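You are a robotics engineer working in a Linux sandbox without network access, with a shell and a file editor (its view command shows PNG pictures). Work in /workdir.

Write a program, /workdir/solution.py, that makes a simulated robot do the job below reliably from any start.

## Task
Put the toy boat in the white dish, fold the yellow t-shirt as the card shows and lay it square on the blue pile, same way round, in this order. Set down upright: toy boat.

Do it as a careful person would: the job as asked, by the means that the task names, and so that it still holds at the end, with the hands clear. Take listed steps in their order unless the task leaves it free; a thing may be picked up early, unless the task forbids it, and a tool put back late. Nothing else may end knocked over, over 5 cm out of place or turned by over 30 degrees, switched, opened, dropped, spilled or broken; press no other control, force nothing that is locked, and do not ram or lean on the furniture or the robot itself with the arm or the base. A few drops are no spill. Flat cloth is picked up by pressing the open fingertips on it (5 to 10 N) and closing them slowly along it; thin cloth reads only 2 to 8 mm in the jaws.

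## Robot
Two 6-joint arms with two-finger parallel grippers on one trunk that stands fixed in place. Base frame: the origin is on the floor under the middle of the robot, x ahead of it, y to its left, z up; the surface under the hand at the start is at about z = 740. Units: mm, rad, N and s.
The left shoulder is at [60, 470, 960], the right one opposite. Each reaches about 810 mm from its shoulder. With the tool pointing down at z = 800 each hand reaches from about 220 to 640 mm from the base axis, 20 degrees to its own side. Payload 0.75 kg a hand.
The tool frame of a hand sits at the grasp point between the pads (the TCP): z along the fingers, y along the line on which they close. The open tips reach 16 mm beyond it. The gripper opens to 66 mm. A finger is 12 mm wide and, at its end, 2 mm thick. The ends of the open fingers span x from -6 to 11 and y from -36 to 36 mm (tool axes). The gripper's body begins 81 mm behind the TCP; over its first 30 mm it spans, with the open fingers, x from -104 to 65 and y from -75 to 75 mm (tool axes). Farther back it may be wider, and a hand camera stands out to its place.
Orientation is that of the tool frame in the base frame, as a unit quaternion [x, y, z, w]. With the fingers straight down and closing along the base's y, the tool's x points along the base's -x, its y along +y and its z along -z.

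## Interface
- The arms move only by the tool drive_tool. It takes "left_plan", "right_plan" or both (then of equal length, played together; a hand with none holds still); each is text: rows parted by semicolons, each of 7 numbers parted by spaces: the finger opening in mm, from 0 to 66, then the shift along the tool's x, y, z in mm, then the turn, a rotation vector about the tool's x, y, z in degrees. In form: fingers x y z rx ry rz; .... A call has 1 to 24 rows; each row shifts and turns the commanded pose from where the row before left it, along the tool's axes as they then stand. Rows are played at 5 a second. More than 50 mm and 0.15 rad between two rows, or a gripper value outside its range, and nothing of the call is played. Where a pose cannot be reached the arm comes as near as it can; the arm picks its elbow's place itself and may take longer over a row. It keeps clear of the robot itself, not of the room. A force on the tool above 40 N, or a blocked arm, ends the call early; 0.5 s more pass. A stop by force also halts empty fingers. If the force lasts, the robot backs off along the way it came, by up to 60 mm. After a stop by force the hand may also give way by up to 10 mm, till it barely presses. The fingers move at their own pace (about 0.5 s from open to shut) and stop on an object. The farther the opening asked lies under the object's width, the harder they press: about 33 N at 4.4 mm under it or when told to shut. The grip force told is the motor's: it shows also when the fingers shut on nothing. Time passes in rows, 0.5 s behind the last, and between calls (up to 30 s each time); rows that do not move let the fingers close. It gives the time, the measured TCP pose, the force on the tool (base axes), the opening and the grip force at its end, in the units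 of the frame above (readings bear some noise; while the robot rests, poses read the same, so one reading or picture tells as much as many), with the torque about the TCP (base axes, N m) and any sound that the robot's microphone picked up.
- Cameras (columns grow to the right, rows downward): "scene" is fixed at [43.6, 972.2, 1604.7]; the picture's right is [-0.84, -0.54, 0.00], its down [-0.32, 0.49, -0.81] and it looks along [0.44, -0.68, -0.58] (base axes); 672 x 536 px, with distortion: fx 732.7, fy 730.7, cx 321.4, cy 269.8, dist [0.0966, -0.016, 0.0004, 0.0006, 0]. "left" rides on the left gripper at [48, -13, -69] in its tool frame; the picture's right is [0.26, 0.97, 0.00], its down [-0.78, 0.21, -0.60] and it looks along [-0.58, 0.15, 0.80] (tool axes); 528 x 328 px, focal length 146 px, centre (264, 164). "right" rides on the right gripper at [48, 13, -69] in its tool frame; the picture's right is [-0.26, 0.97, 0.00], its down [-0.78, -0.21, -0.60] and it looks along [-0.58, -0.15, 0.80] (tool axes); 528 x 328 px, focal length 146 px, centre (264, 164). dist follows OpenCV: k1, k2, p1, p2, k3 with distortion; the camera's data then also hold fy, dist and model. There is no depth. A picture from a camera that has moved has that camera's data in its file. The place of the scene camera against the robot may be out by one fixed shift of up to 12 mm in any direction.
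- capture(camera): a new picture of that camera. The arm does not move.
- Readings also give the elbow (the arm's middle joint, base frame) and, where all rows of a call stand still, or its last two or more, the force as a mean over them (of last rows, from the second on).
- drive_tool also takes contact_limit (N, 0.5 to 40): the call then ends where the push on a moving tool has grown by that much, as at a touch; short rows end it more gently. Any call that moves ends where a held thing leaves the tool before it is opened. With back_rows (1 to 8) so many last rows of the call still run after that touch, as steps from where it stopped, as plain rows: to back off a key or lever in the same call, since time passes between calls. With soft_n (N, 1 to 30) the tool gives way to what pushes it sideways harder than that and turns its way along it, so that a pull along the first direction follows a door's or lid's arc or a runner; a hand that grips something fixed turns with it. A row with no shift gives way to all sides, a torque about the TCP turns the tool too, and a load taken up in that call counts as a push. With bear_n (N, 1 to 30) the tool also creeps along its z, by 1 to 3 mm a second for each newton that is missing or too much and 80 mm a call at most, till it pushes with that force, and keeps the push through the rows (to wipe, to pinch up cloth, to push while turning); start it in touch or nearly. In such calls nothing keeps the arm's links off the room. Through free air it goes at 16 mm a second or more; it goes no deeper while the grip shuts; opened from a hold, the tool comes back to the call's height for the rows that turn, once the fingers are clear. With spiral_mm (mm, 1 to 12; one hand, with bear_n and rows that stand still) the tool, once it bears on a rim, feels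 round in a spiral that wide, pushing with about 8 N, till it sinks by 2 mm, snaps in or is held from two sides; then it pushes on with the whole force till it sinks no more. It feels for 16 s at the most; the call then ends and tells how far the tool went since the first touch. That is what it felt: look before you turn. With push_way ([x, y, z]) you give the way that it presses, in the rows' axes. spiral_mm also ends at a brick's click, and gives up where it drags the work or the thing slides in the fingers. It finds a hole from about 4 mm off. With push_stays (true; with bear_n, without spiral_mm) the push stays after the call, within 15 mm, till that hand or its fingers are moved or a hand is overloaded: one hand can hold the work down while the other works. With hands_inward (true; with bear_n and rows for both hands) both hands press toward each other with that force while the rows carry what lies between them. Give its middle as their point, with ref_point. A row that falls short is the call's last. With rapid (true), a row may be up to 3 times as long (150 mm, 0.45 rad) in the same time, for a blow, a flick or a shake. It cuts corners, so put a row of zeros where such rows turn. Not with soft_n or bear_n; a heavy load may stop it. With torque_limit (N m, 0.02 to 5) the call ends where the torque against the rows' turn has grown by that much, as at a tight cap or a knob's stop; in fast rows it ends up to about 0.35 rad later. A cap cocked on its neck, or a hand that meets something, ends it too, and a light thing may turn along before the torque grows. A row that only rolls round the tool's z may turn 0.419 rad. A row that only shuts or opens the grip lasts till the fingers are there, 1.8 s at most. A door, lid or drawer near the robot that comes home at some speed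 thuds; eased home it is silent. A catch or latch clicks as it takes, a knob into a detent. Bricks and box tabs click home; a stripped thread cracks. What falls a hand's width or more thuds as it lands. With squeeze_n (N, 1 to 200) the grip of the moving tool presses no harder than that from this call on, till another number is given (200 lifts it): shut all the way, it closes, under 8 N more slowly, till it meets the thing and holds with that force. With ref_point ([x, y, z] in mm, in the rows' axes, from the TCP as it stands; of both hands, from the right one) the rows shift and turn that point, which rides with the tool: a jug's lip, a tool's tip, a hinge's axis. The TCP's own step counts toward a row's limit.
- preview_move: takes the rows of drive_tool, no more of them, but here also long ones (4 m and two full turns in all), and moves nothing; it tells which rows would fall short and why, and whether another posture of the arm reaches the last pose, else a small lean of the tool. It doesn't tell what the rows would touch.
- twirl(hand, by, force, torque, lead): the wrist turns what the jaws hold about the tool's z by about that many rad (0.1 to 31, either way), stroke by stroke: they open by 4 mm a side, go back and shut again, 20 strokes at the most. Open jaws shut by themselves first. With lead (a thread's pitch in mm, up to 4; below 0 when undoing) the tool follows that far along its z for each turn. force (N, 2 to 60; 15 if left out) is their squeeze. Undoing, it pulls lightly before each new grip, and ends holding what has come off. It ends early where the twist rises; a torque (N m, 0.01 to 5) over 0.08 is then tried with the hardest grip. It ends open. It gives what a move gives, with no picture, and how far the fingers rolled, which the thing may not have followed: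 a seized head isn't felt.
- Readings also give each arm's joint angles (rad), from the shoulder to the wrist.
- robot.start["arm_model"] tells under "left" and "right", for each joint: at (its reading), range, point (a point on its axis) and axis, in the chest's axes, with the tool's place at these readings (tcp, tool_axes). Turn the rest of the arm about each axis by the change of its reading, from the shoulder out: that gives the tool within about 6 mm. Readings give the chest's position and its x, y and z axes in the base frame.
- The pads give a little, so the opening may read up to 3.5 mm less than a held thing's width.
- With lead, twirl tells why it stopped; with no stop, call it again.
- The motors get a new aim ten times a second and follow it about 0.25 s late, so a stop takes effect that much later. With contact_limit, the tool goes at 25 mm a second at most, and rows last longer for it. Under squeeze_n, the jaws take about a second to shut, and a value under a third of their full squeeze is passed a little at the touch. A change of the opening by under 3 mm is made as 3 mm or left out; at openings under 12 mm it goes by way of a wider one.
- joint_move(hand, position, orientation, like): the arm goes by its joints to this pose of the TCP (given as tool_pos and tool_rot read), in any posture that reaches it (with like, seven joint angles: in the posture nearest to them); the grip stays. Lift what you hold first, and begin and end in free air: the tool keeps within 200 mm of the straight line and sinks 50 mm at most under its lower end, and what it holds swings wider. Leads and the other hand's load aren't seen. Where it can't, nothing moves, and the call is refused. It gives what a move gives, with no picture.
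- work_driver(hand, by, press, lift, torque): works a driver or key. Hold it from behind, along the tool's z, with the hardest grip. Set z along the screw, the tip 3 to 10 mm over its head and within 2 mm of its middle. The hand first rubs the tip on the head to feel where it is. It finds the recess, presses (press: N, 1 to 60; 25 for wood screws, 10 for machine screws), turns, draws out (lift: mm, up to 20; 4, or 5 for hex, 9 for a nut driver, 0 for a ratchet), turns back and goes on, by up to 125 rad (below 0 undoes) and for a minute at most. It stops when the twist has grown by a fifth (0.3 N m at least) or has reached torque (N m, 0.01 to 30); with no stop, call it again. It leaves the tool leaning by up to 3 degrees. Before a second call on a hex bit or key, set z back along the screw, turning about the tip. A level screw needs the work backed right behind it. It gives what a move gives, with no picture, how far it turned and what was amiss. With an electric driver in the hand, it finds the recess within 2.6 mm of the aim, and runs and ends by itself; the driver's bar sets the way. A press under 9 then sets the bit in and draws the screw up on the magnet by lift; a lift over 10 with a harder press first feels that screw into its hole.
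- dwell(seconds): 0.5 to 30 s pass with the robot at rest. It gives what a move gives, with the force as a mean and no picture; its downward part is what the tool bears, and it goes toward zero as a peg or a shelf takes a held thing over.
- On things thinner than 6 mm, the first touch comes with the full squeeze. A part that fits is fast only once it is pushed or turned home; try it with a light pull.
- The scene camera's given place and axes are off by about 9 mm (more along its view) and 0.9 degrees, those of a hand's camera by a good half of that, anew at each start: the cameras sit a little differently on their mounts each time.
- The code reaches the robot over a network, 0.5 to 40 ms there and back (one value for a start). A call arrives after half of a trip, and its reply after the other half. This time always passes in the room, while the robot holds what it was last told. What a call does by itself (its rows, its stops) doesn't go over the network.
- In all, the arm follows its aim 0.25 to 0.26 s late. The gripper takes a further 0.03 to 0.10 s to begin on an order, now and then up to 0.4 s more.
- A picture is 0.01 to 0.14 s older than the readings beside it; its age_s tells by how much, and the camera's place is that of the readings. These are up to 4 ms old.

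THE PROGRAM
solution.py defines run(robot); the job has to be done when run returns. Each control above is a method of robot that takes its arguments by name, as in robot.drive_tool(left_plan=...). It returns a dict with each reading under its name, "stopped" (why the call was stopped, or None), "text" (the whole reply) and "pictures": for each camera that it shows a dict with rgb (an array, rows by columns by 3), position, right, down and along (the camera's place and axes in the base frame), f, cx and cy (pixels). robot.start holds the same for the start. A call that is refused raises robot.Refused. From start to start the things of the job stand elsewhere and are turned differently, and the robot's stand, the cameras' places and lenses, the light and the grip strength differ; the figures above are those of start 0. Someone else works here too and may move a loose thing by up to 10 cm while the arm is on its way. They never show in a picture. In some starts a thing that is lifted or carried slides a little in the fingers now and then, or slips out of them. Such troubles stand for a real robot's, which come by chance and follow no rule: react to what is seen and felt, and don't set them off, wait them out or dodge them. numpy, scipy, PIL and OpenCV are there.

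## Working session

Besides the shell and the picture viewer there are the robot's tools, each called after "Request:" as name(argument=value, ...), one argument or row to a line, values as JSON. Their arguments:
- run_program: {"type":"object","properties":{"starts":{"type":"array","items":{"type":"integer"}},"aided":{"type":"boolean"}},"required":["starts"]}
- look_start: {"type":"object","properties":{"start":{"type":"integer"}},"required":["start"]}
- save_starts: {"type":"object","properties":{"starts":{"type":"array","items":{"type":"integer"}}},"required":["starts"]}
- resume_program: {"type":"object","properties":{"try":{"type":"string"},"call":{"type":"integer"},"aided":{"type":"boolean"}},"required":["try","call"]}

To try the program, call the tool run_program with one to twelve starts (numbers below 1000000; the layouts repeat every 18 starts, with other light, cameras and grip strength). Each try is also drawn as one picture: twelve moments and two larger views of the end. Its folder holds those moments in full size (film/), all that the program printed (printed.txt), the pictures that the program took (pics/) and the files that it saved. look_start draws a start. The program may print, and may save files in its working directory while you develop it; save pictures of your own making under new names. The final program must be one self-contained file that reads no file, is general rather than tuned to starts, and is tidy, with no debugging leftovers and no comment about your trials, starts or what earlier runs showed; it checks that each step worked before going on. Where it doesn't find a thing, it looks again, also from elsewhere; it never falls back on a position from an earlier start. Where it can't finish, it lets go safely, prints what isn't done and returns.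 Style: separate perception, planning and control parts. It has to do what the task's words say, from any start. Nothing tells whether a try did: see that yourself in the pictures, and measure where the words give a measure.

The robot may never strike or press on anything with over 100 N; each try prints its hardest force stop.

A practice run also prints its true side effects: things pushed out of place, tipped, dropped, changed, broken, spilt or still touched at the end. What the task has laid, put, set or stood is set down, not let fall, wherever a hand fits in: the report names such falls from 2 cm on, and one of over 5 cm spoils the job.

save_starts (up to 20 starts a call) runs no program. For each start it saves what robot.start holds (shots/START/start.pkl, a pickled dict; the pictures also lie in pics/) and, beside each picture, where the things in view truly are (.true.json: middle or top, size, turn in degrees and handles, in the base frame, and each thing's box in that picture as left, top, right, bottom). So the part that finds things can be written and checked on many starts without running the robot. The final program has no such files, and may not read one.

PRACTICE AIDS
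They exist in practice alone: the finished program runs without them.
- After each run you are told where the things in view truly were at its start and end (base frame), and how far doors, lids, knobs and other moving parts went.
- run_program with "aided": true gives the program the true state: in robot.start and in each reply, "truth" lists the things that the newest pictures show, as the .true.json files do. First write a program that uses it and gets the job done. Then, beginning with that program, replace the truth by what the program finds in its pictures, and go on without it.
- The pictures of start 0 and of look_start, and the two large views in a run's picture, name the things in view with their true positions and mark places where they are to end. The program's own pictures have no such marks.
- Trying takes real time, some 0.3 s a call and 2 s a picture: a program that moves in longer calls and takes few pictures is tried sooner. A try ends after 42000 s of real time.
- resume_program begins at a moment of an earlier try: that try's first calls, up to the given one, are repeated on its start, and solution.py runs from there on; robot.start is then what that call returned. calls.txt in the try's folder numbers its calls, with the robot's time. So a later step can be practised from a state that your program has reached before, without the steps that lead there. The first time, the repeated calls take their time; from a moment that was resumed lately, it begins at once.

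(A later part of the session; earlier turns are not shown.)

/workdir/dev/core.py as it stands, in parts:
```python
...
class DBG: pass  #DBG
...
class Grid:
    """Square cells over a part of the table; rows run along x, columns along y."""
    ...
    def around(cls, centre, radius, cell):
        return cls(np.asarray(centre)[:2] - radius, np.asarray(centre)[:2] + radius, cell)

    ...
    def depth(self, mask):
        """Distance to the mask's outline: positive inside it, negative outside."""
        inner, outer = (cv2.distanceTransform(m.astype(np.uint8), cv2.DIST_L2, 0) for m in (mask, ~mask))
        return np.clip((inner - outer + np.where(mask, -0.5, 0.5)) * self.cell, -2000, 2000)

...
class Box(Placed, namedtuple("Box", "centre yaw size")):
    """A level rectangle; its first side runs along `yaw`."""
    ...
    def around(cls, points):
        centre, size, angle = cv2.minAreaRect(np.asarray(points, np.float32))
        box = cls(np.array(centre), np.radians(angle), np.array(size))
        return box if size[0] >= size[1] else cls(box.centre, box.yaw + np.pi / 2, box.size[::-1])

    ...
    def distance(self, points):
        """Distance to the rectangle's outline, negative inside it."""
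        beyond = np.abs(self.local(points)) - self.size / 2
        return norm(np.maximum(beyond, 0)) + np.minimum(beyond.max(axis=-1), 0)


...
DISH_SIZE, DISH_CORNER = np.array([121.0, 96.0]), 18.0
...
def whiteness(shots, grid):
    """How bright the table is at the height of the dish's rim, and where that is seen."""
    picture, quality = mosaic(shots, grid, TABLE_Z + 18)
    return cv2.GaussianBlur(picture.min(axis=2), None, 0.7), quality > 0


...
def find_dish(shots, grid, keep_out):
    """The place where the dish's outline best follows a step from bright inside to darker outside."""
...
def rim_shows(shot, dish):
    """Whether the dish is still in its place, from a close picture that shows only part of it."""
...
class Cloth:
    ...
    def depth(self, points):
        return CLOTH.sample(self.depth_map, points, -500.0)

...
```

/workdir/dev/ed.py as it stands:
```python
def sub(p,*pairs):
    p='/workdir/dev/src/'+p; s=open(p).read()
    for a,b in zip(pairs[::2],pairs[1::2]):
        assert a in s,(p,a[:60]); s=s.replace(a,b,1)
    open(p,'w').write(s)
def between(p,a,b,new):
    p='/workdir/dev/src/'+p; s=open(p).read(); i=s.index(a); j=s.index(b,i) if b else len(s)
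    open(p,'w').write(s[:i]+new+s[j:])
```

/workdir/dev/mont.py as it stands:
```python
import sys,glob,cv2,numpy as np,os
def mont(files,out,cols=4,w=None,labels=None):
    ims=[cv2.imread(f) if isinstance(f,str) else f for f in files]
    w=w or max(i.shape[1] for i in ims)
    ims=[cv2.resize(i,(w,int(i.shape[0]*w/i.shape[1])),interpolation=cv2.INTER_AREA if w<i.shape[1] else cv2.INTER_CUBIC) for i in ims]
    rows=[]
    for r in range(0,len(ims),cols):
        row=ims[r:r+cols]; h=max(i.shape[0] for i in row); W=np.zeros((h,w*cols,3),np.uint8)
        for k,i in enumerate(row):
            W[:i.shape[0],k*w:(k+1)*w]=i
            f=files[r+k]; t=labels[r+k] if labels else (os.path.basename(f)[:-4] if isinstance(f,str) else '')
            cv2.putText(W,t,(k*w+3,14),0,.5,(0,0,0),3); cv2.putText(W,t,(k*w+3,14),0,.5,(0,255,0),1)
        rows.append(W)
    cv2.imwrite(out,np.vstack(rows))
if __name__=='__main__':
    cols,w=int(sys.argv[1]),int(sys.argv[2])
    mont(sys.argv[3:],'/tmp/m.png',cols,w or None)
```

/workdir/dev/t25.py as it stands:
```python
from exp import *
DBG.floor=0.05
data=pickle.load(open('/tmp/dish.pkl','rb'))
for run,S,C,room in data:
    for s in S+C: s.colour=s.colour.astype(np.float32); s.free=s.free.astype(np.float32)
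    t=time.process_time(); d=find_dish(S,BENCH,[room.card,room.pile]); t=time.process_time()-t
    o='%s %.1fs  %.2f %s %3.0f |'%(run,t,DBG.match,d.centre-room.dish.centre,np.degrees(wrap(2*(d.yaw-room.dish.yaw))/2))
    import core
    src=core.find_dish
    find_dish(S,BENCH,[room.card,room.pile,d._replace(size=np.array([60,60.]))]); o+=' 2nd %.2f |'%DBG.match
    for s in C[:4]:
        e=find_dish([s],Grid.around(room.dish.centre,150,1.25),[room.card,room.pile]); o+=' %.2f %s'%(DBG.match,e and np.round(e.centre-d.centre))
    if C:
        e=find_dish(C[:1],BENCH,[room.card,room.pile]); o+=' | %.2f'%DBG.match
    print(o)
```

```bash
cd /workdir/dev; python3 - <<'E'
from ed import *
between('p45_find.py','def find_dish(','def rim_shows(','''def find_dish(shots, grid, keep_out):
    """The place where the dish's outline best follows a sharp step from bright inside to darker outside."""
    white, seen = whiteness(shots, grid)
    fine, coarse = (cv2.GaussianBlur(np.log(np.maximum(white, 0.3)), None, blur / grid.cell) for blur in (1.5, 6.0))
    slope = np.array(np.gradient(fine - coarse, grid.cell)) * (grid.depth(seen & (white > 0.35)) > 4)
    slope /= np.hypot(*slope) + 0.012
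    allowed = np.all([thing.distance(grid.xy) > 30 for thing in keep_out], axis=0)
    stencil, best, best_match = Grid.around((0, 0), 80, grid.cell), None, 0.44
    for yaw, corner in itertools.product(np.radians(np.arange(0, 180, 4)), (DISH_CORNER, DISH_CORNER + 1.5)):
        outside = Box(np.zeros(2), yaw, DISH_SIZE - 2 * DISH_CORNER).distance(stencil.xy) - corner
        band = np.exp(-(outside / 2) ** 2)
        inward = -np.array(np.gradient(outside, grid.cell)) * band / band.sum()
        match = sum(cv2.filter2D(slope[k], -1, inward[k], borderType=cv2.BORDER_CONSTANT) for k in (0, 1)) * allowed
        if match.max() > best_match:
            best, best_match = Box(grid.xy.reshape(-1, 2)[match.argmax()], yaw, DISH_SIZE), match.max()
    DBG.match = best_match  #DBG
    return best


''')
E
python3 build.py; sed -i 's/None, 0.44$/None, DBG.__dict__.get("floor", 0.44)/' core.py;  python3 t25.py; python3 build.py
```

```text
028_start0 1.3s  0.65 [ 0.  -1.2]   2 | 2nd 0.36 | 0.62 [-1.  0.] 0.64 [-1.  0.] 0.64 [-1.  0.] 0.61 [-1.  0.] | 0.64
028_start1 1.2s  0.71 [-1.5  0.3]   0 | 2nd 0.30 | 0.68 [ 0. -0.] 0.68 [ 0. -0.] | 0.71
028_start10 1.3s  0.69 [-0.  -0.9]   0 | 2nd 0.30 | 0.74 [-1.  1.] 0.74 [-1. -0.] 0.74 [-1. -0.] 0.74 [-1.  1.] | 0.70
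028_start11 1.5s  0.67 [-0.7  0.1]  -2 | 2nd 0.30 | 0.65 [-1. -1.] 0.67 [ 1. -1.] 0.66 [-2. -0.] 0.65 [-1. -0.] | 0.66
028_start2 1.4s  0.54 [0.8 1. ]   0 | 2nd 0.25 | 0.65 [-2. -1.] 0.61 [-2. -1.] 0.64 [-2. -1.] 0.60 [-2. -1.] | 0.61
028_start3 1.2s  0.65 [-2.2  0.9]   2 | 2nd 0.28 | 0.67 [1. 0.] 0.65 [1. 0.] 0.41 [-0.  4.] 0.67 [1. 0.] | 0.70
028_start4 1.4s  0.66 [0.9 0.1]  -1 | 2nd 0.37 | 0.69 [-3. -1.] 0.73 [-3. -1.] 0.71 [-3. -1.] 0.63 [-3. -0.] | 0.73
028_start5 1.6s  0.67 [1.4 0.3]  -0 | 2nd 0.32 | 0.67 [-1. -0.] 0.67 [-3. -0.] 0.70 [-3. -2.] 0.69 [-1. -0.] | 0.71
028_start6 1.2s  0.66 [-1.6  2.4]  -0 | 2nd 0.26 | 0.72 [ 2. -2.] 0.72 [ 2. -1.] 0.72 [ 2. -2.] 0.70 [ 2. -1.] | 0.69
028_start7 1.2s  0.65 [-0.3 -0.3]   0 | 2nd 0.26 | 0.69 [-1.  0.] 0.69 [-1.  0.] 0.69 [-1.  0.] 0.68 [-2. -1.] | 0.72
028_start8 1.3s  0.67 [0.3 1.4]   1 | 2nd 0.25 | 0.70 [-4. -1.] 0.70 [-4. -3.] 0.70 [-4. -3.] 0.70 [-4. -3.] | 0.68
028_start9 1.3s  0.67 [0.3 0. ]   2 | 2nd 0.29 | 0.72 [-2. -1.] 0.73 [-0. -0.] 0.72 [-0. -0.] | 0.69
029_start12 1.4s  0.68 [0. 0.]   2 | 2nd 0.33 | 0.68 [0. 1.] 0.68 [0. 1.] 0.65 [0. 1.] 0.64 [1. 0.] | 0.69
029_start13 1.5s  0.60 [0. 0.]  -2 | 2nd 0.24 | 0.73 [-1.  1.] 0.74 [-1. -0.] 0.73 [-1. -0.] 0.75 [-1.  1.] | 0.68
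029_start14 1.4s  0.66 [ 2. -1.]   1 | 2nd 0.31 | 0.72 [-2.  1.] 0.72 [-2.  1.] 0.71 [-2.  1.] 0.70 [-2.  1.] | 0.67
029_start15 1.3s  0.68 [-1.4  0.9]   1 | 2nd 0.27 | 0.68 [-1. -1.] 0.68 [-2. -1.] | 0.65
029_start16 1.3s  0.69 [-1.  -0.6]  -1 | 2nd 0.31 | 0.65 [-0.  1.] 0.64 [-0.  1.] 0.60 [-2.  2.] 0.61 [-0.  2.] | 0.67
029_start17 1.2s  0.70 [-1.6 -0.7]   2 | 2nd 0.31 | 0.65 [ 0. -1.] 0.65 [ 0. -1.] 0.63 [-1. -1.] 0.61 [-1. -1.] | 0.71
029_start18 1.3s  0.70 [1.3 0. ]  -2 | 2nd 0.32 | 0.67 [-3. -1.] 0.66 [-3. -1.] 0.67 [-3. -1.] 0.67 [-3. -0.] | 0.69
029_start19 1.2s  0.71 [-1.  -0.1]   1 | 2nd 0.29 |
029_start20 1.3s  0.68 [ 0.4 -0.1]   0 | 2nd 0.34 | 0.73 [-2.  0.] 0.73 [-2.  0.] 0.73 [-2.  0.] 0.72 [-2.  0.] | 0.65
029_start21 1.2s  0.62 [ 1.9 -0.6]   2 | 2nd 0.32 | 0.65 [-2.  1.] 0.66 [-2.  1.] 0.49 [-1.  7.] 0.65 [-2.  1.] | 0.61
029_start22 1.2s  0.62 [11.6  8.9]  -1 | 2nd 0.38 | 0.71 [-4. -3.] 0.74 [-4. -1.] | 0.70
029_start23 1.2s  0.65 [ 0.9 -0.6]  -0 | 2nd 0.34 | 0.71 [-3.  1.] 0.71 [-3.  1.] 0.72 [-2.  1.] 0.70 [-2.  1.] | 0.71
```

```bash
cd /workdir; cat dev/fr.py; python3 dev/fr.py 029_start19 029_start13 029_start16 029_start15; grep -h "best_frame" runs/029_start{12,13,15,16,17,18,19,20,21,22,23}/out.txt | awk 'NR%1==0' | head -40
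```

```text
"""rectified fold stages: python3 dev/fr.py RUN…  -> /tmp/m.png ; rows = runs"""
import sys; sys.path.insert(0,'/workdir/dev')
from exp import *
import glob,re
rows=[]
for run in sys.argv[1:]:
    txt=open(f'/workdir/runs/{run}/out.txt').read().splitlines(); fr=None; ims=[]
    for l in txt:
        m=re.match(r'frame \[\s*(\S+)\s+(\S+?)\s*\] (\S+)',l)
        if m: fr=Frame(V(float(m[1]),float(m[2])),np.radians(float(m[3])))
        m=re.match(r'\[.*?\] (\d\d(fold|package)) ',l)
        if m and fr is not None:
            S,t,room=load(f'{run}/s_{m[1]}'); G=Grid((-30,-235),(460,235),1.6)
            class W: xy=fr.world(G.xy); shape=G.shape
            im=top(mosaic(S,W,750 if m[2]=='fold' else 756)[0],scale=170)
            for u in range(0,451,25):
                for v in (-91,0,91): dot(im,G,V(u,v),(0,120,0),1)
            if t:
                for i,p in enumerate(t['own_corners']): dot(im,G,fr.local(p),t=str(i))
            cv2.putText(im,run[4:]+' '+m[1],(3,12),0,0.4,(0,0,255)); ims.append(im)
    rows.append(ims)
n=max(map(len,rows)); z=np.zeros_like([r for r in rows if r][0][0])
cv2.imwrite('/tmp/m.png',np.vstack([np.hstack(r+[z]*(n-len(r))) for r in rows]))
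best_frame [ 212. -256.] 25.0 16.065552094021736
best_frame [ 620. -120.] 10.0 54.26330152450231
best_frame [ 230. -250.] 28.0 28.084962511496258
best_frame [630. -80.] 10.0 68.03878940952279
best_frame [ 230. -250.] 28.0 28.084962511496258
best_frame [ 600. -100.] 0.0 71.36782091113761
best_frame [ 224. -274.] 28.0 20.942642151642104
best_frame [ 600. -130.] 5.0 54.95774337587189
best_frame [ 600. -130.] 5.0 54.95774337587189
best_frame [ 230. -250.] 28.0 28.084962511496258
best_frame [630. -70.] 10.0 69.26660107974932
best_frame [ 230. -250.] 28.0 28.084962511496258
best_frame [640. -80.] 14.999999999999998 60.21185561555852
best_frame [ 230. -250.] 28.0 28.084962511496258
best_frame [630. -70.] 10.0 68.79301374988177
best_frame [ 230. -274.] 31.0 23.945264233448995
best_frame [ 640. -100.] 20.0 45.87162637878717
best_frame [ 200. -304.] 25.0 -3.108510548716468
best_frame [ 560. -190.] 0.0 32.870865503224216
best_frame [ 200. -322.] 34.0 -10.578189781997802
best_frame [ 600. -170.] 5.0 25.142101846713054
best_frame [ 600. -170.] 5.0 25.142101846713054
best_frame [ 600. -170.] 5.0 25.142101846713054
best_frame [ 600. -170.] 5.0 25.142101846713054
best_frame [370. -40.] 90.0 21.277930652636154
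best_frame [ 600. -170.] 5.0 25.142101846713054
best_frame [ 230. -250.] 28.0 28.084962511496258
best_frame [620. -90.] 5.0 70.10610531167646
```

View /tmp/m.png

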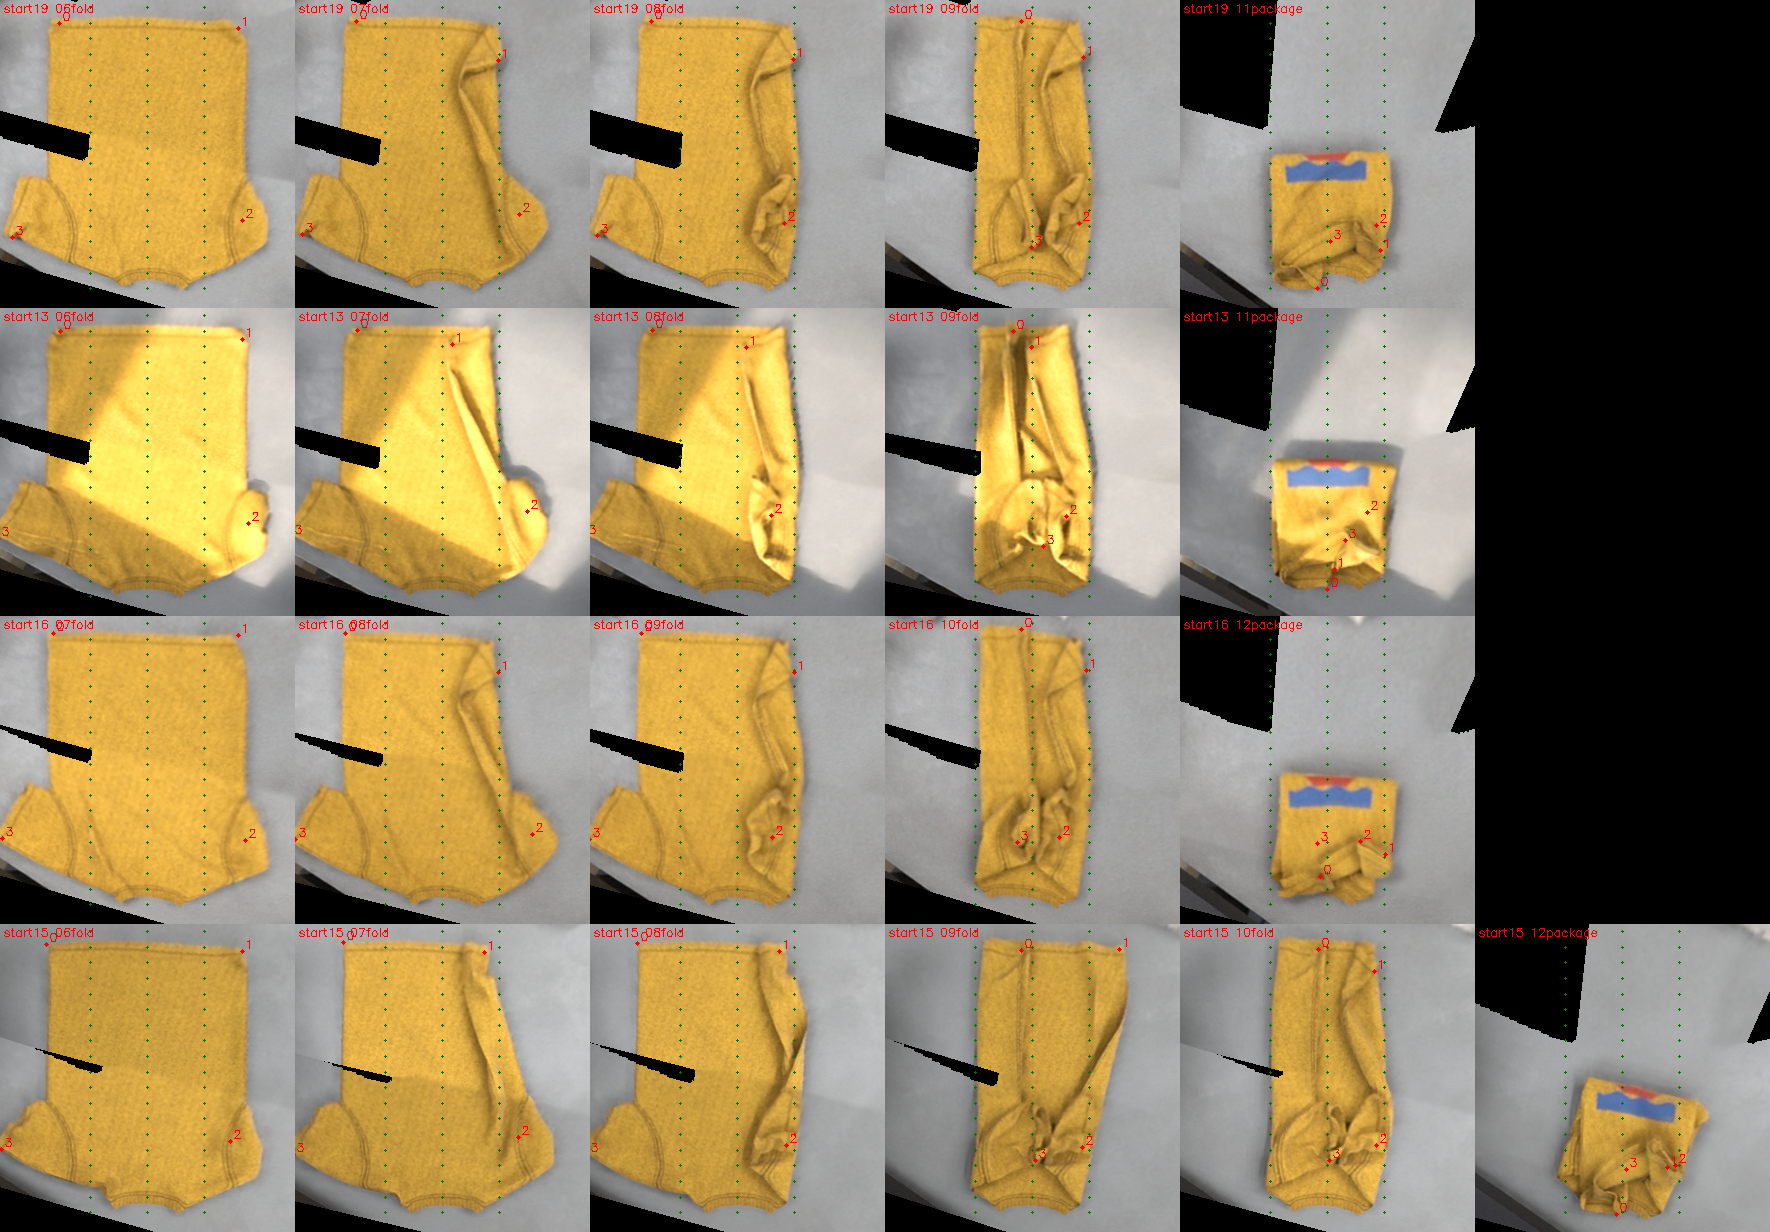

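```bash
cd /workdir/dev; cat hm.py; python3 hm.py 029_start19 029_start13 029_start16 029_start15 029_start12 029_start18; grep -h -A8 "^package" ../runs/029_start19/out.txt | cut -c1-260; grep -h "^laid\|^hanging\|^on pile" ../runs/029_start*/out.txt | cut -c1-220
```

```text
"""height maps on the pile: python3 hm.py RUN…"""
from exp import *
from mont import mont
import re
def relief(S,frame,G,zs):
    class W: xy=frame.world(G.xy); shape=G.shape
    costs=[]
    for z in zs:
        P=[flatten(s,W,z) for s in S]; f=[]
        for p,q in P:
            g=np.log(np.maximum(p,0.02)); g=cv2.GaussianBlur(g,None,0.8)-cv2.GaussianBlur(g,None,4); g/=np.sqrt(cv2.GaussianBlur((g*g).sum(2),None,4)+1e-5)[...,None]; f.append(g*(q>0)[...,None])
        c=sum((a*b).sum(2) for a,b in itertools.combinations(f,2)); costs.append(cv2.GaussianBlur(c,None,4))
    costs=ndimage.gaussian_filter1d(np.array(costs),0.7,axis=0); H=zs[costs.argmax(0)]; H=ndimage.median_filter(H,5)
    class W2: xy=frame.world(G.xy); shape=G.shape
    out=np.zeros(G.shape+(3,),np.float32)
    for z in np.unique(H): out[H==z]=mosaic(S,W2,z,1)[0][H==z]
    return H,out
if __name__=='__main__':
    ims=[];names=[]
    for run in sys.argv[1:]:
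        S,t,room=load(f'{run}/s_st'); l=[l for l in open(f'/workdir/runs/{run}/out.txt') if '] pile {' in l][-1]; b=eval(l[l.index('{'):]); fr=Frame(V(*b['centre'][:2]),np.radians(b['yaw']+90))
        G=Grid((-150,-140),(150,140),1.5); H,out=relief(S,fr,G,np.arange(738.,850,2.5))
        im=cv2.resize(top(out,scale=170),None,fx=2,fy=2,interpolation=cv2.INTER_CUBIC); hv=cv2.resize(cv2.applyColorMap(np.clip((H-772)*4,0,255).astype(np.uint8)[::-1,::-1],cv2.COLORMAP_JET),None,fx=2,fy=2)
        for i in (im,hv): cv2.polylines(i,[px(G,V(*[(a*114.5,c*94.5) for a,c in((1,1),(1,-1),(-1,-1),(-1,1))]))*2],True,(255,255,255),1)
        Y=is_yellow(out)&(H>770); print(run,'top',t['top_z'],'pct',np.percentile(H[ndimage.binary_erosion(Y,iterations=4)],[5,25,50,75,95,99.5])-782 if Y.sum()>2000 else '')
        ims+=[im,hv]; names+=[run[4:],'']
    mont(ims,'/tmp/m.png',4,376,names)
029_start19 top 825.0 pct [13.5 23.5 28.5 36.  43.5 53.5]
029_start13 top 836.0 pct [11.  26.  33.5 41.  48.5 56. ]
029_start16 top 827.0 pct [23.5 31.  36.  38.5 41.  43.5]
029_start15 top 827.0 pct [23.5 28.5 33.5 36.  41.  43.5]
029_start12 top 832.0 pct [ 3.5 21.  26.  33.5 38.5 46. ]
029_start18 top 825.0 pct [21.  26.  28.5 31.  36.  41. ]
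package Box(centre=array([ 348.2, -208.5]), yaw=np.float64(0.6069598356944448), size=array([214.4, 189.6])) -0.7 [array([194. ,  65.8]), array([197.8, -77. ])]
[196 t=232.6 r=3840] 11package [[246.0, -255.0, 742.0], [356.0, -302.0, 792.0], [384.0, -273.0, 755.0], [321.0, -228.0, 753.0]] [281.0, -262.0, 742.0] 804.0
pile Box(centre=array([336.2, 289.7]), yaw=np.float64(-0.06415542286196121), size=array([219. , 180.5])) [344.0, 288.0, 771.0] -94.0
  shut 2.2 ('left', 6.5, 27.4, array([372.8, -97.9, 740. ]), array([-2.5, -3. ,  7.1]), -55, 21) ('right', 8.6, 7.0, array([ 464.9, -220.7,  740. ]), array([-0.8, -0.2,  8.3]), 125, 21) 
fold held {'left': 6.5, 'right': 7.9}
hanging {'left': 6.5, 'right': 7.9} {'left': (np.float64(190.99348914324648), np.float64(75.48963357170868)), 'right': (np.float64(194.8303167687163), np.float64(-75.24734137909657))}
[210 t=253.6 r=4402] over [[430.0, 316.0, 816.0], [428.0, 205.0, 852.0], [440.0, 219.0, 919.0], [443.0, 289.0, 874.0]] [455.0, 276.0, 830.0] [ 449.   356.9 1002.7] [ 441.9  206.2 1006. ] [6.1, 7.6]
[215 t=256.9 r=4506] mid [[434.0, 312.0, 786.0], [401.0, 197.0, 785.0], [356.0, 217.0, 809.0], [387.0, 293.0, 786.0]] [453.0, 277.0, 787.0] [359.8 366.2 883.1] [348.  211.  888.5] [6.1, 7.6]
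laid (array([2.3, 2.2, 1.5]), 6.1) (array([ 2. , -0.9,  1.4]), 7.9)
hanging {'left': 5.8, 'right': 4.0} {'left': (np.float64(190.48650734479918), np.float64(80.43670918273872)), 'right': (np.float64(195.06913647543706), np.float64(-79.67091308403911))}
laid (array([3.1, 1.4, 0.4]), 5.8) (array([-5. , -2.3, -3.4]), 3.6)
on pile Box(centre=array([320.3, 241.7]), yaw=np.float64(0.20419054896567856), size=array([221.6, 202.5])) Box(centre=array([307.4, 233.8]), yaw=np.float64(0.08555262724512032), size=array([220.3, 179.9])) off [13.5  6.7
hanging {'left': 7.6, 'right': 8.7} {'left': (np.float64(196.51300794140465), np.float64(72.55422932612632)), 'right': (np.float64(191.64187793742605), np.float64(-72.90372111977784))}
laid (array([4.3, 4.5, 1.1]), 7.6) (array([ 3.4, -4.7,  1.8]), 8.4)
on pile Box(centre=array([321.6, 278.9]), yaw=np.float64(-0.12489441734973669), size=array([198.2, 185.5])) Box(centre=array([346.2, 280.2]), yaw=np.float64(-0.12711810316124517), size=array([218.5, 179.9])) off [-24.2  
hanging {'left': 7.3, 'right': 8.2} {'left': (np.float64(189.22107566973406), np.float64(77.91077606289802)), 'right': (np.float64(158.251123497656), np.float64(-72.23639964010478))}
laid (array([ 3.7,  1. , -0.3]), 7.3) (array([ 4.3, -2.3,  1.3]), 8.0)
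on pile Box(centre=array([340.1, 314.1]), yaw=np.float64(-0.18482587304731768), size=array([204.1, 191.7])) Box(centre=array([344.1, 306.9]), yaw=np.float64(-0.26757978286187484), size=array([216.4, 178.3])) off [-5.8  5
hanging {'left': 8.0, 'right': 8.4} {'left': (np.float64(186.56348362726112), np.float64(69.76289457641603)), 'right': (np.float64(177.91188192779293), np.float64(-72.59513194105634))}
laid (array([ 4.2,  4.9, -0.1]), 8.4) (array([ 2.8, -0. ,  3.1]), 7.6)
on pile Box(centre=array([336.5, 263. ]), yaw=np.float64(0.07599643626202987), size=array([184.6, 188.2])) Box(centre=array([338.5, 261. ]), yaw=np.float64(0.07015675238321023), size=array([217.4, 177.9])) off [-1.8  2.1
hanging {'left': 6.8, 'right': 7.6} {'left': (np.float64(179.25724463005545), np.float64(87.38105373207365)), 'right': (np.float64(177.52421256364136), np.float64(-89.50650695462055))}
laid (array([ 2.5,  3.3, -1. ]), 6.8) (array([ 4. , -2.2, -8.1]), 7.6)
on pile Box(centre=array([350.6, 257.8]), yaw=np.float64(0.0905071937254909), size=array([194.4, 237.8])) Box(centre=array([353.6, 267.5]), yaw=np.float64(0.10803918577615883), size=array([216.6, 178.1])) off [-4.  -9.2]
hanging {'left': 7.8, 'right': 8.1} {'left': (np.float64(188.708626214193), np.float64(80.4710091666211)), 'right': (np.float64(193.172532728581), np.float64(-80.47398290393654))}
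laid (array([2.7, 2.3, 0.8]), 7.8) (array([-2. , -2.3, -1. ]), 8.1)
on pile Box(centre=array([342. , 234.1]), yaw=np.float64(0.2612442520201483), size=array([196.7, 215.5])) Box(centre=array([356.6, 232.3]), yaw=np.float64(0.20337550648794958), size=array([217.1, 177.9])) off [-13.9   4.
hanging {'left': 6.5, 'right': 7.9} {'left': (np.float64(190.99348914324648), np.float64(75.48963357170868)), 'right': (np.float64(194.8303167687163), np.float64(-75.24734137909657))}
laid (array([2.3, 2.2, 1.5]), 6.1) (array([ 2. , -0.9,  1.4]), 7.9)
on pile Box(centre=array([325.9, 283.1]), yaw=np.float64(-0.05864189821498196), size=array([198.1, 192.3])) Box(centre=array([336.2, 289.7]), yaw=np.float64(-0.06415542286196121), size=array([219. , 180.5])) off [-9.9 -7
hanging {'left': 7.1, 'right': 6.2} {'left': (np.float64(200.3172962390029), np.float64(86.02467705540339)), 'right': (np.float64(192.39101424413562), np.float64(-84.72713620521426))}
laid (array([ 3.3,  1.3, -0.4]), 7.1) (array([-2.1,  0.6,  3.1]), 6.2)
on pile Box(centre=array([309.9, 292.6]), yaw=np.float64(0.050506343499971296), size=array([218.4, 200.4])) Box(centre=array([336.2, 285. ]), yaw=np.float64(-0.06581937333312216), size=array([216. , 176.9])) off [-26.8  
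```

View /tmp/m.png

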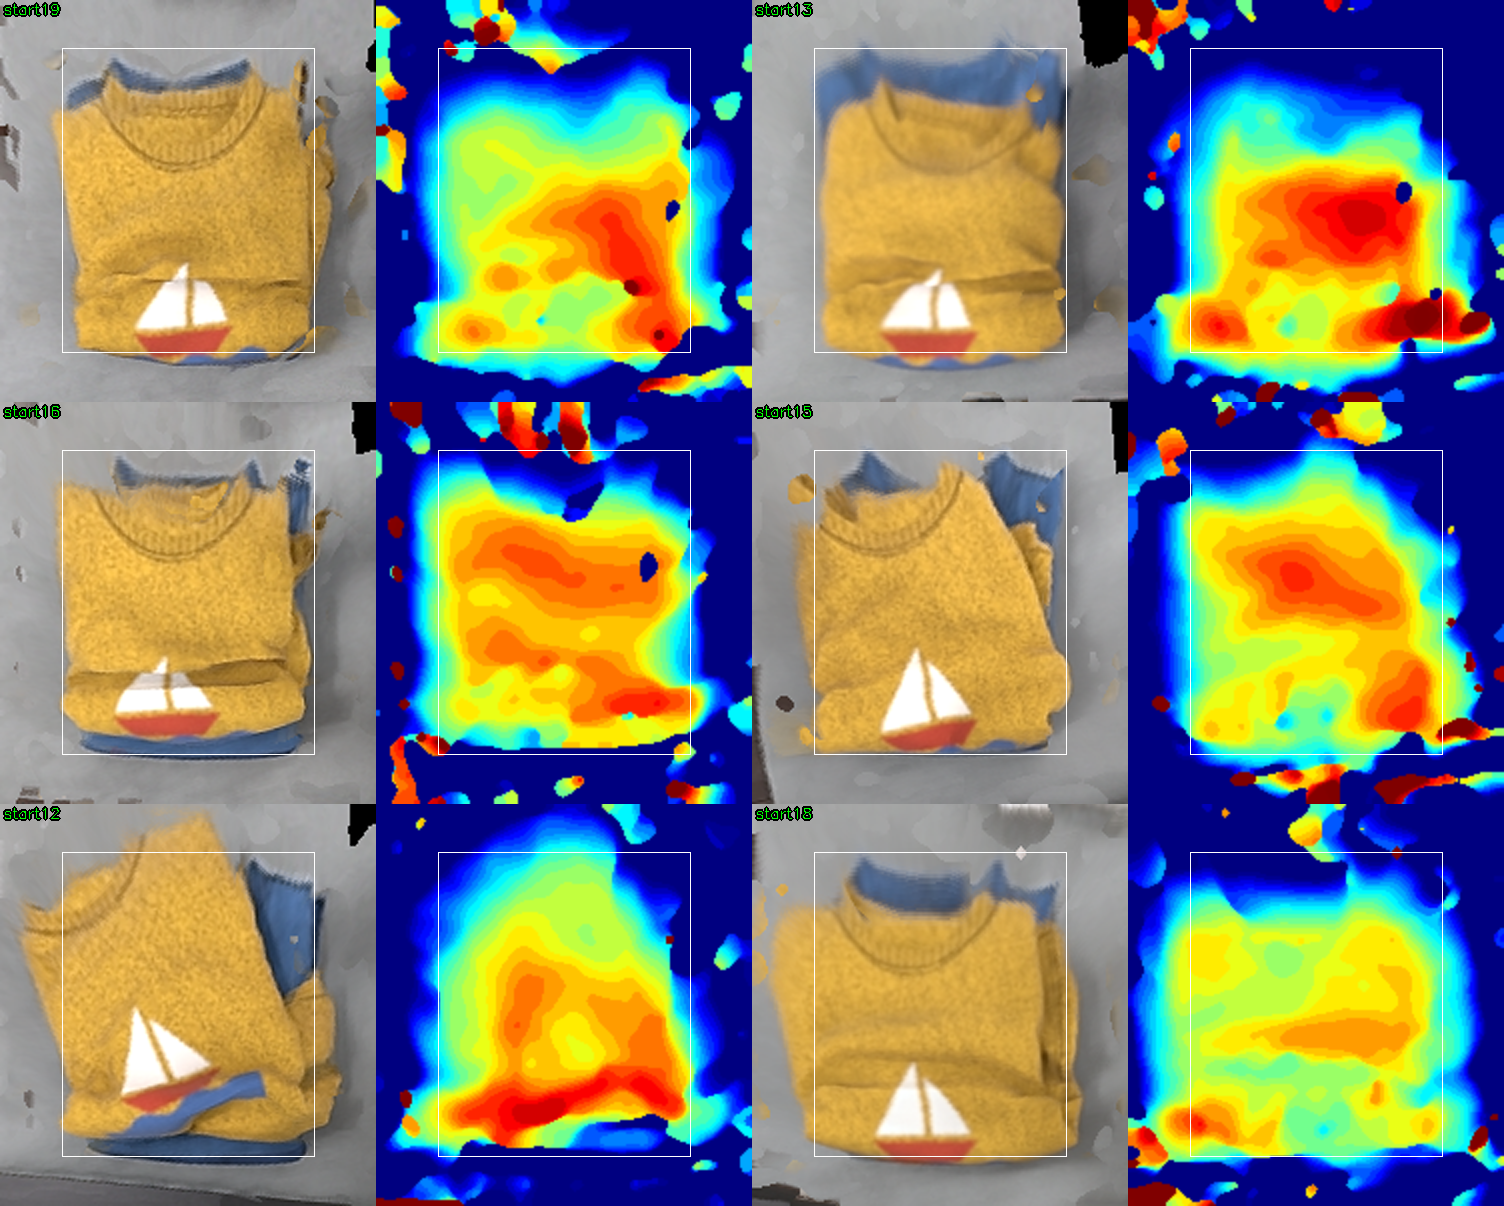

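```bash
cd /workdir/dev; cp -r src src_029; cat t14.py; cat mock.py | head -80
```

```text
from mock import *
rng=np.random.default_rng(int(sys.argv[1]) if len(sys.argv)>1 else 0)
for s,(room,heap) in rooms.items():
    R,B,C=bench(room); o=io.StringIO(); err=''; t0=time.time(); DBG.variant=s%3; DBG.lift_first=s%2; DBG.R=R; R.truth={}
    with contextlib.redirect_stdout(o):
        try:
            S=Spreader(B,C); f=S.flat
            hf=Frame(np.array([720.,-150])+rng.normal(0,15,2),np.pi+rng.normal(0,0.2))
            S.lay_flat(hem_grasps(fake(hf.world(SHIRT_FOOTPRINT)),room,hf,True)) if takeable(room,hem_grasps(fake(hf.world(SHIRT_FOOTPRINT)),room,hf,True)) else print('nolay again')
            f=Frame(f.centre+rng.normal(0,8,2)+(8,-12),f.yaw+rng.normal(0.03,0.03))
            F=Folder(B,C,f)
            def look(outline):
                F.view(90); F.view(340)
                F.cloth=fake(F.frame.world(SHIRT_FOOTPRINT if outline is not STRIP_OUTLINE else [(0,93),(432,80),(432,-80),(0,-93),(100,-115),(150,-93)][:4]))
            F.look=look; F.sides(); F.trim(); F.hem(); f=F.frame
            box=Box(f.world((105,0)),f.yaw,V(200,182)); c=fake(box.corners()); c.shots=[]; C0=core.Cloth; core.Cloth=lambda *a: c
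            pk=F.package(); core.Cloth=C0
            K=Stacker(B,C); K.find_pile=lambda: K.view(B.room.pile); K.turn_over(*pk); K.view(B.room.pile)
            d=B.room.pile.local(K.home.centre)[1] if K.home else 0
            p=B.room.pile; core.yellow_mask=lambda *a,it=iter([CLOTH.fill(p.corners())]): next(it,np.zeros(CLOTH.shape,bool))
            K.clear(); B.withdraw()
            err=' off %.0f'%d+''.join(l for l in o.getvalue().splitlines() if 'again' in l)
        except Exception as e: err=' '.join(l.split(', in ')[-1] for l in traceback.format_exc().splitlines() if ', in ' in l)+repr(e)+o.getvalue()[-200:]
    print(s,f.centre,round(np.degrees(f.yaw)),'t %.0f held %.0f near %.0f'%(R.t,R.held,min([hand_gap(*p.values()) for p in R.trace]+[999])),round(time.time()-t0,1),err)
from exp import *
import io,contextlib,core
class Fake:
    """A robot that follows its commands exactly; records the closest approach of the two grippers."""
    class Refused(Exception): pass
    def __init__(s):
        s.P={h:parked(h) for h in HANDS}; s.o={h:66. for h in HANDS}; s.t=0.; s.held=0.; s.start=s.last=s.reply(); s.near=1e9; s.lean=0; s.trace=[]
    def reply(s):
        r={'time_s':s.t,'stopped':None,'text':''}
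        for h in HANDS: r.update({h+'_tool_pos':s.P[h].p,h+'_tool_rot':Rotation.from_matrix(s.P[h].R).as_quat(),h+'_opening':max(s.o[h],3.),h+'_wrist_force':[0,0,0],h+'_grasp_force':0})
        s.last=r; return r
    def drive_tool(s,**kw):
        rows={h:[np.array(r.split(),float) for r in kw[h+'_plan'].split(';')] for h in HANDS if h+'_plan' in kw}
        n=len(list(rows.values())[0]); k=3 if kw.get('rapid') else 1; t=s.t
        for i in range(n):
            for h in rows:
                r=rows[h][i]; assert norm(r[1:4])<=50*k and np.radians(norm(r[4:]))<=0.15*k,(r,kw.keys())
                s.P[h]=Pose(s.P[h].p+s.P[h].R@r[1:4],s.P[h].R@from_rotvec(np.radians(r[4:]))); s.o[h]=r[0]
            b={h:[s.P[h].p+s.P[h].R@np.array(c) for c in itertools.product((-90,0,65),(-70,0,70),(-85,-130))] for h in HANDS}
            s.near=min(s.near,norm(np.array(b['left'])[:,None]-np.array(b['right'])).min()); s.trace.append(dict(s.P))
        s.t+=n*0.2+0.5
        if min(s.o.values())<1: s.held+=s.t-t
        return s.reply()
    def joint_move(s,hand,position,orientation):
        s.P[hand]=Pose(np.array(position),Rotation.from_quat(orientation).as_matrix()); s.t+=0.8; return s.reply()
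def bench(room):
    R=Fake(); B=Bench(R); B.room=room; B.arms.adrift=set()
    class E:
        def shoot(s,h): return None
    B.eyes=E(); DBG.show=lambda *a,**k:None; DBG.scene=lambda *a:None
    return R,B,ClothHands(B)
def fake(poly):
    c=Cloth.__new__(Cloth); c.mask=CLOTH.fill(np.asarray(poly,float)); c.points=CLOTH.xy[c.mask]; c.depth_map=CLOTH.depth(c.mask); return c
rooms=unp('/workdir/dev/rooms.pkl'); DBG.variant=0
DBG.hands=lambda *a:None; DBG.lift_first=0
```

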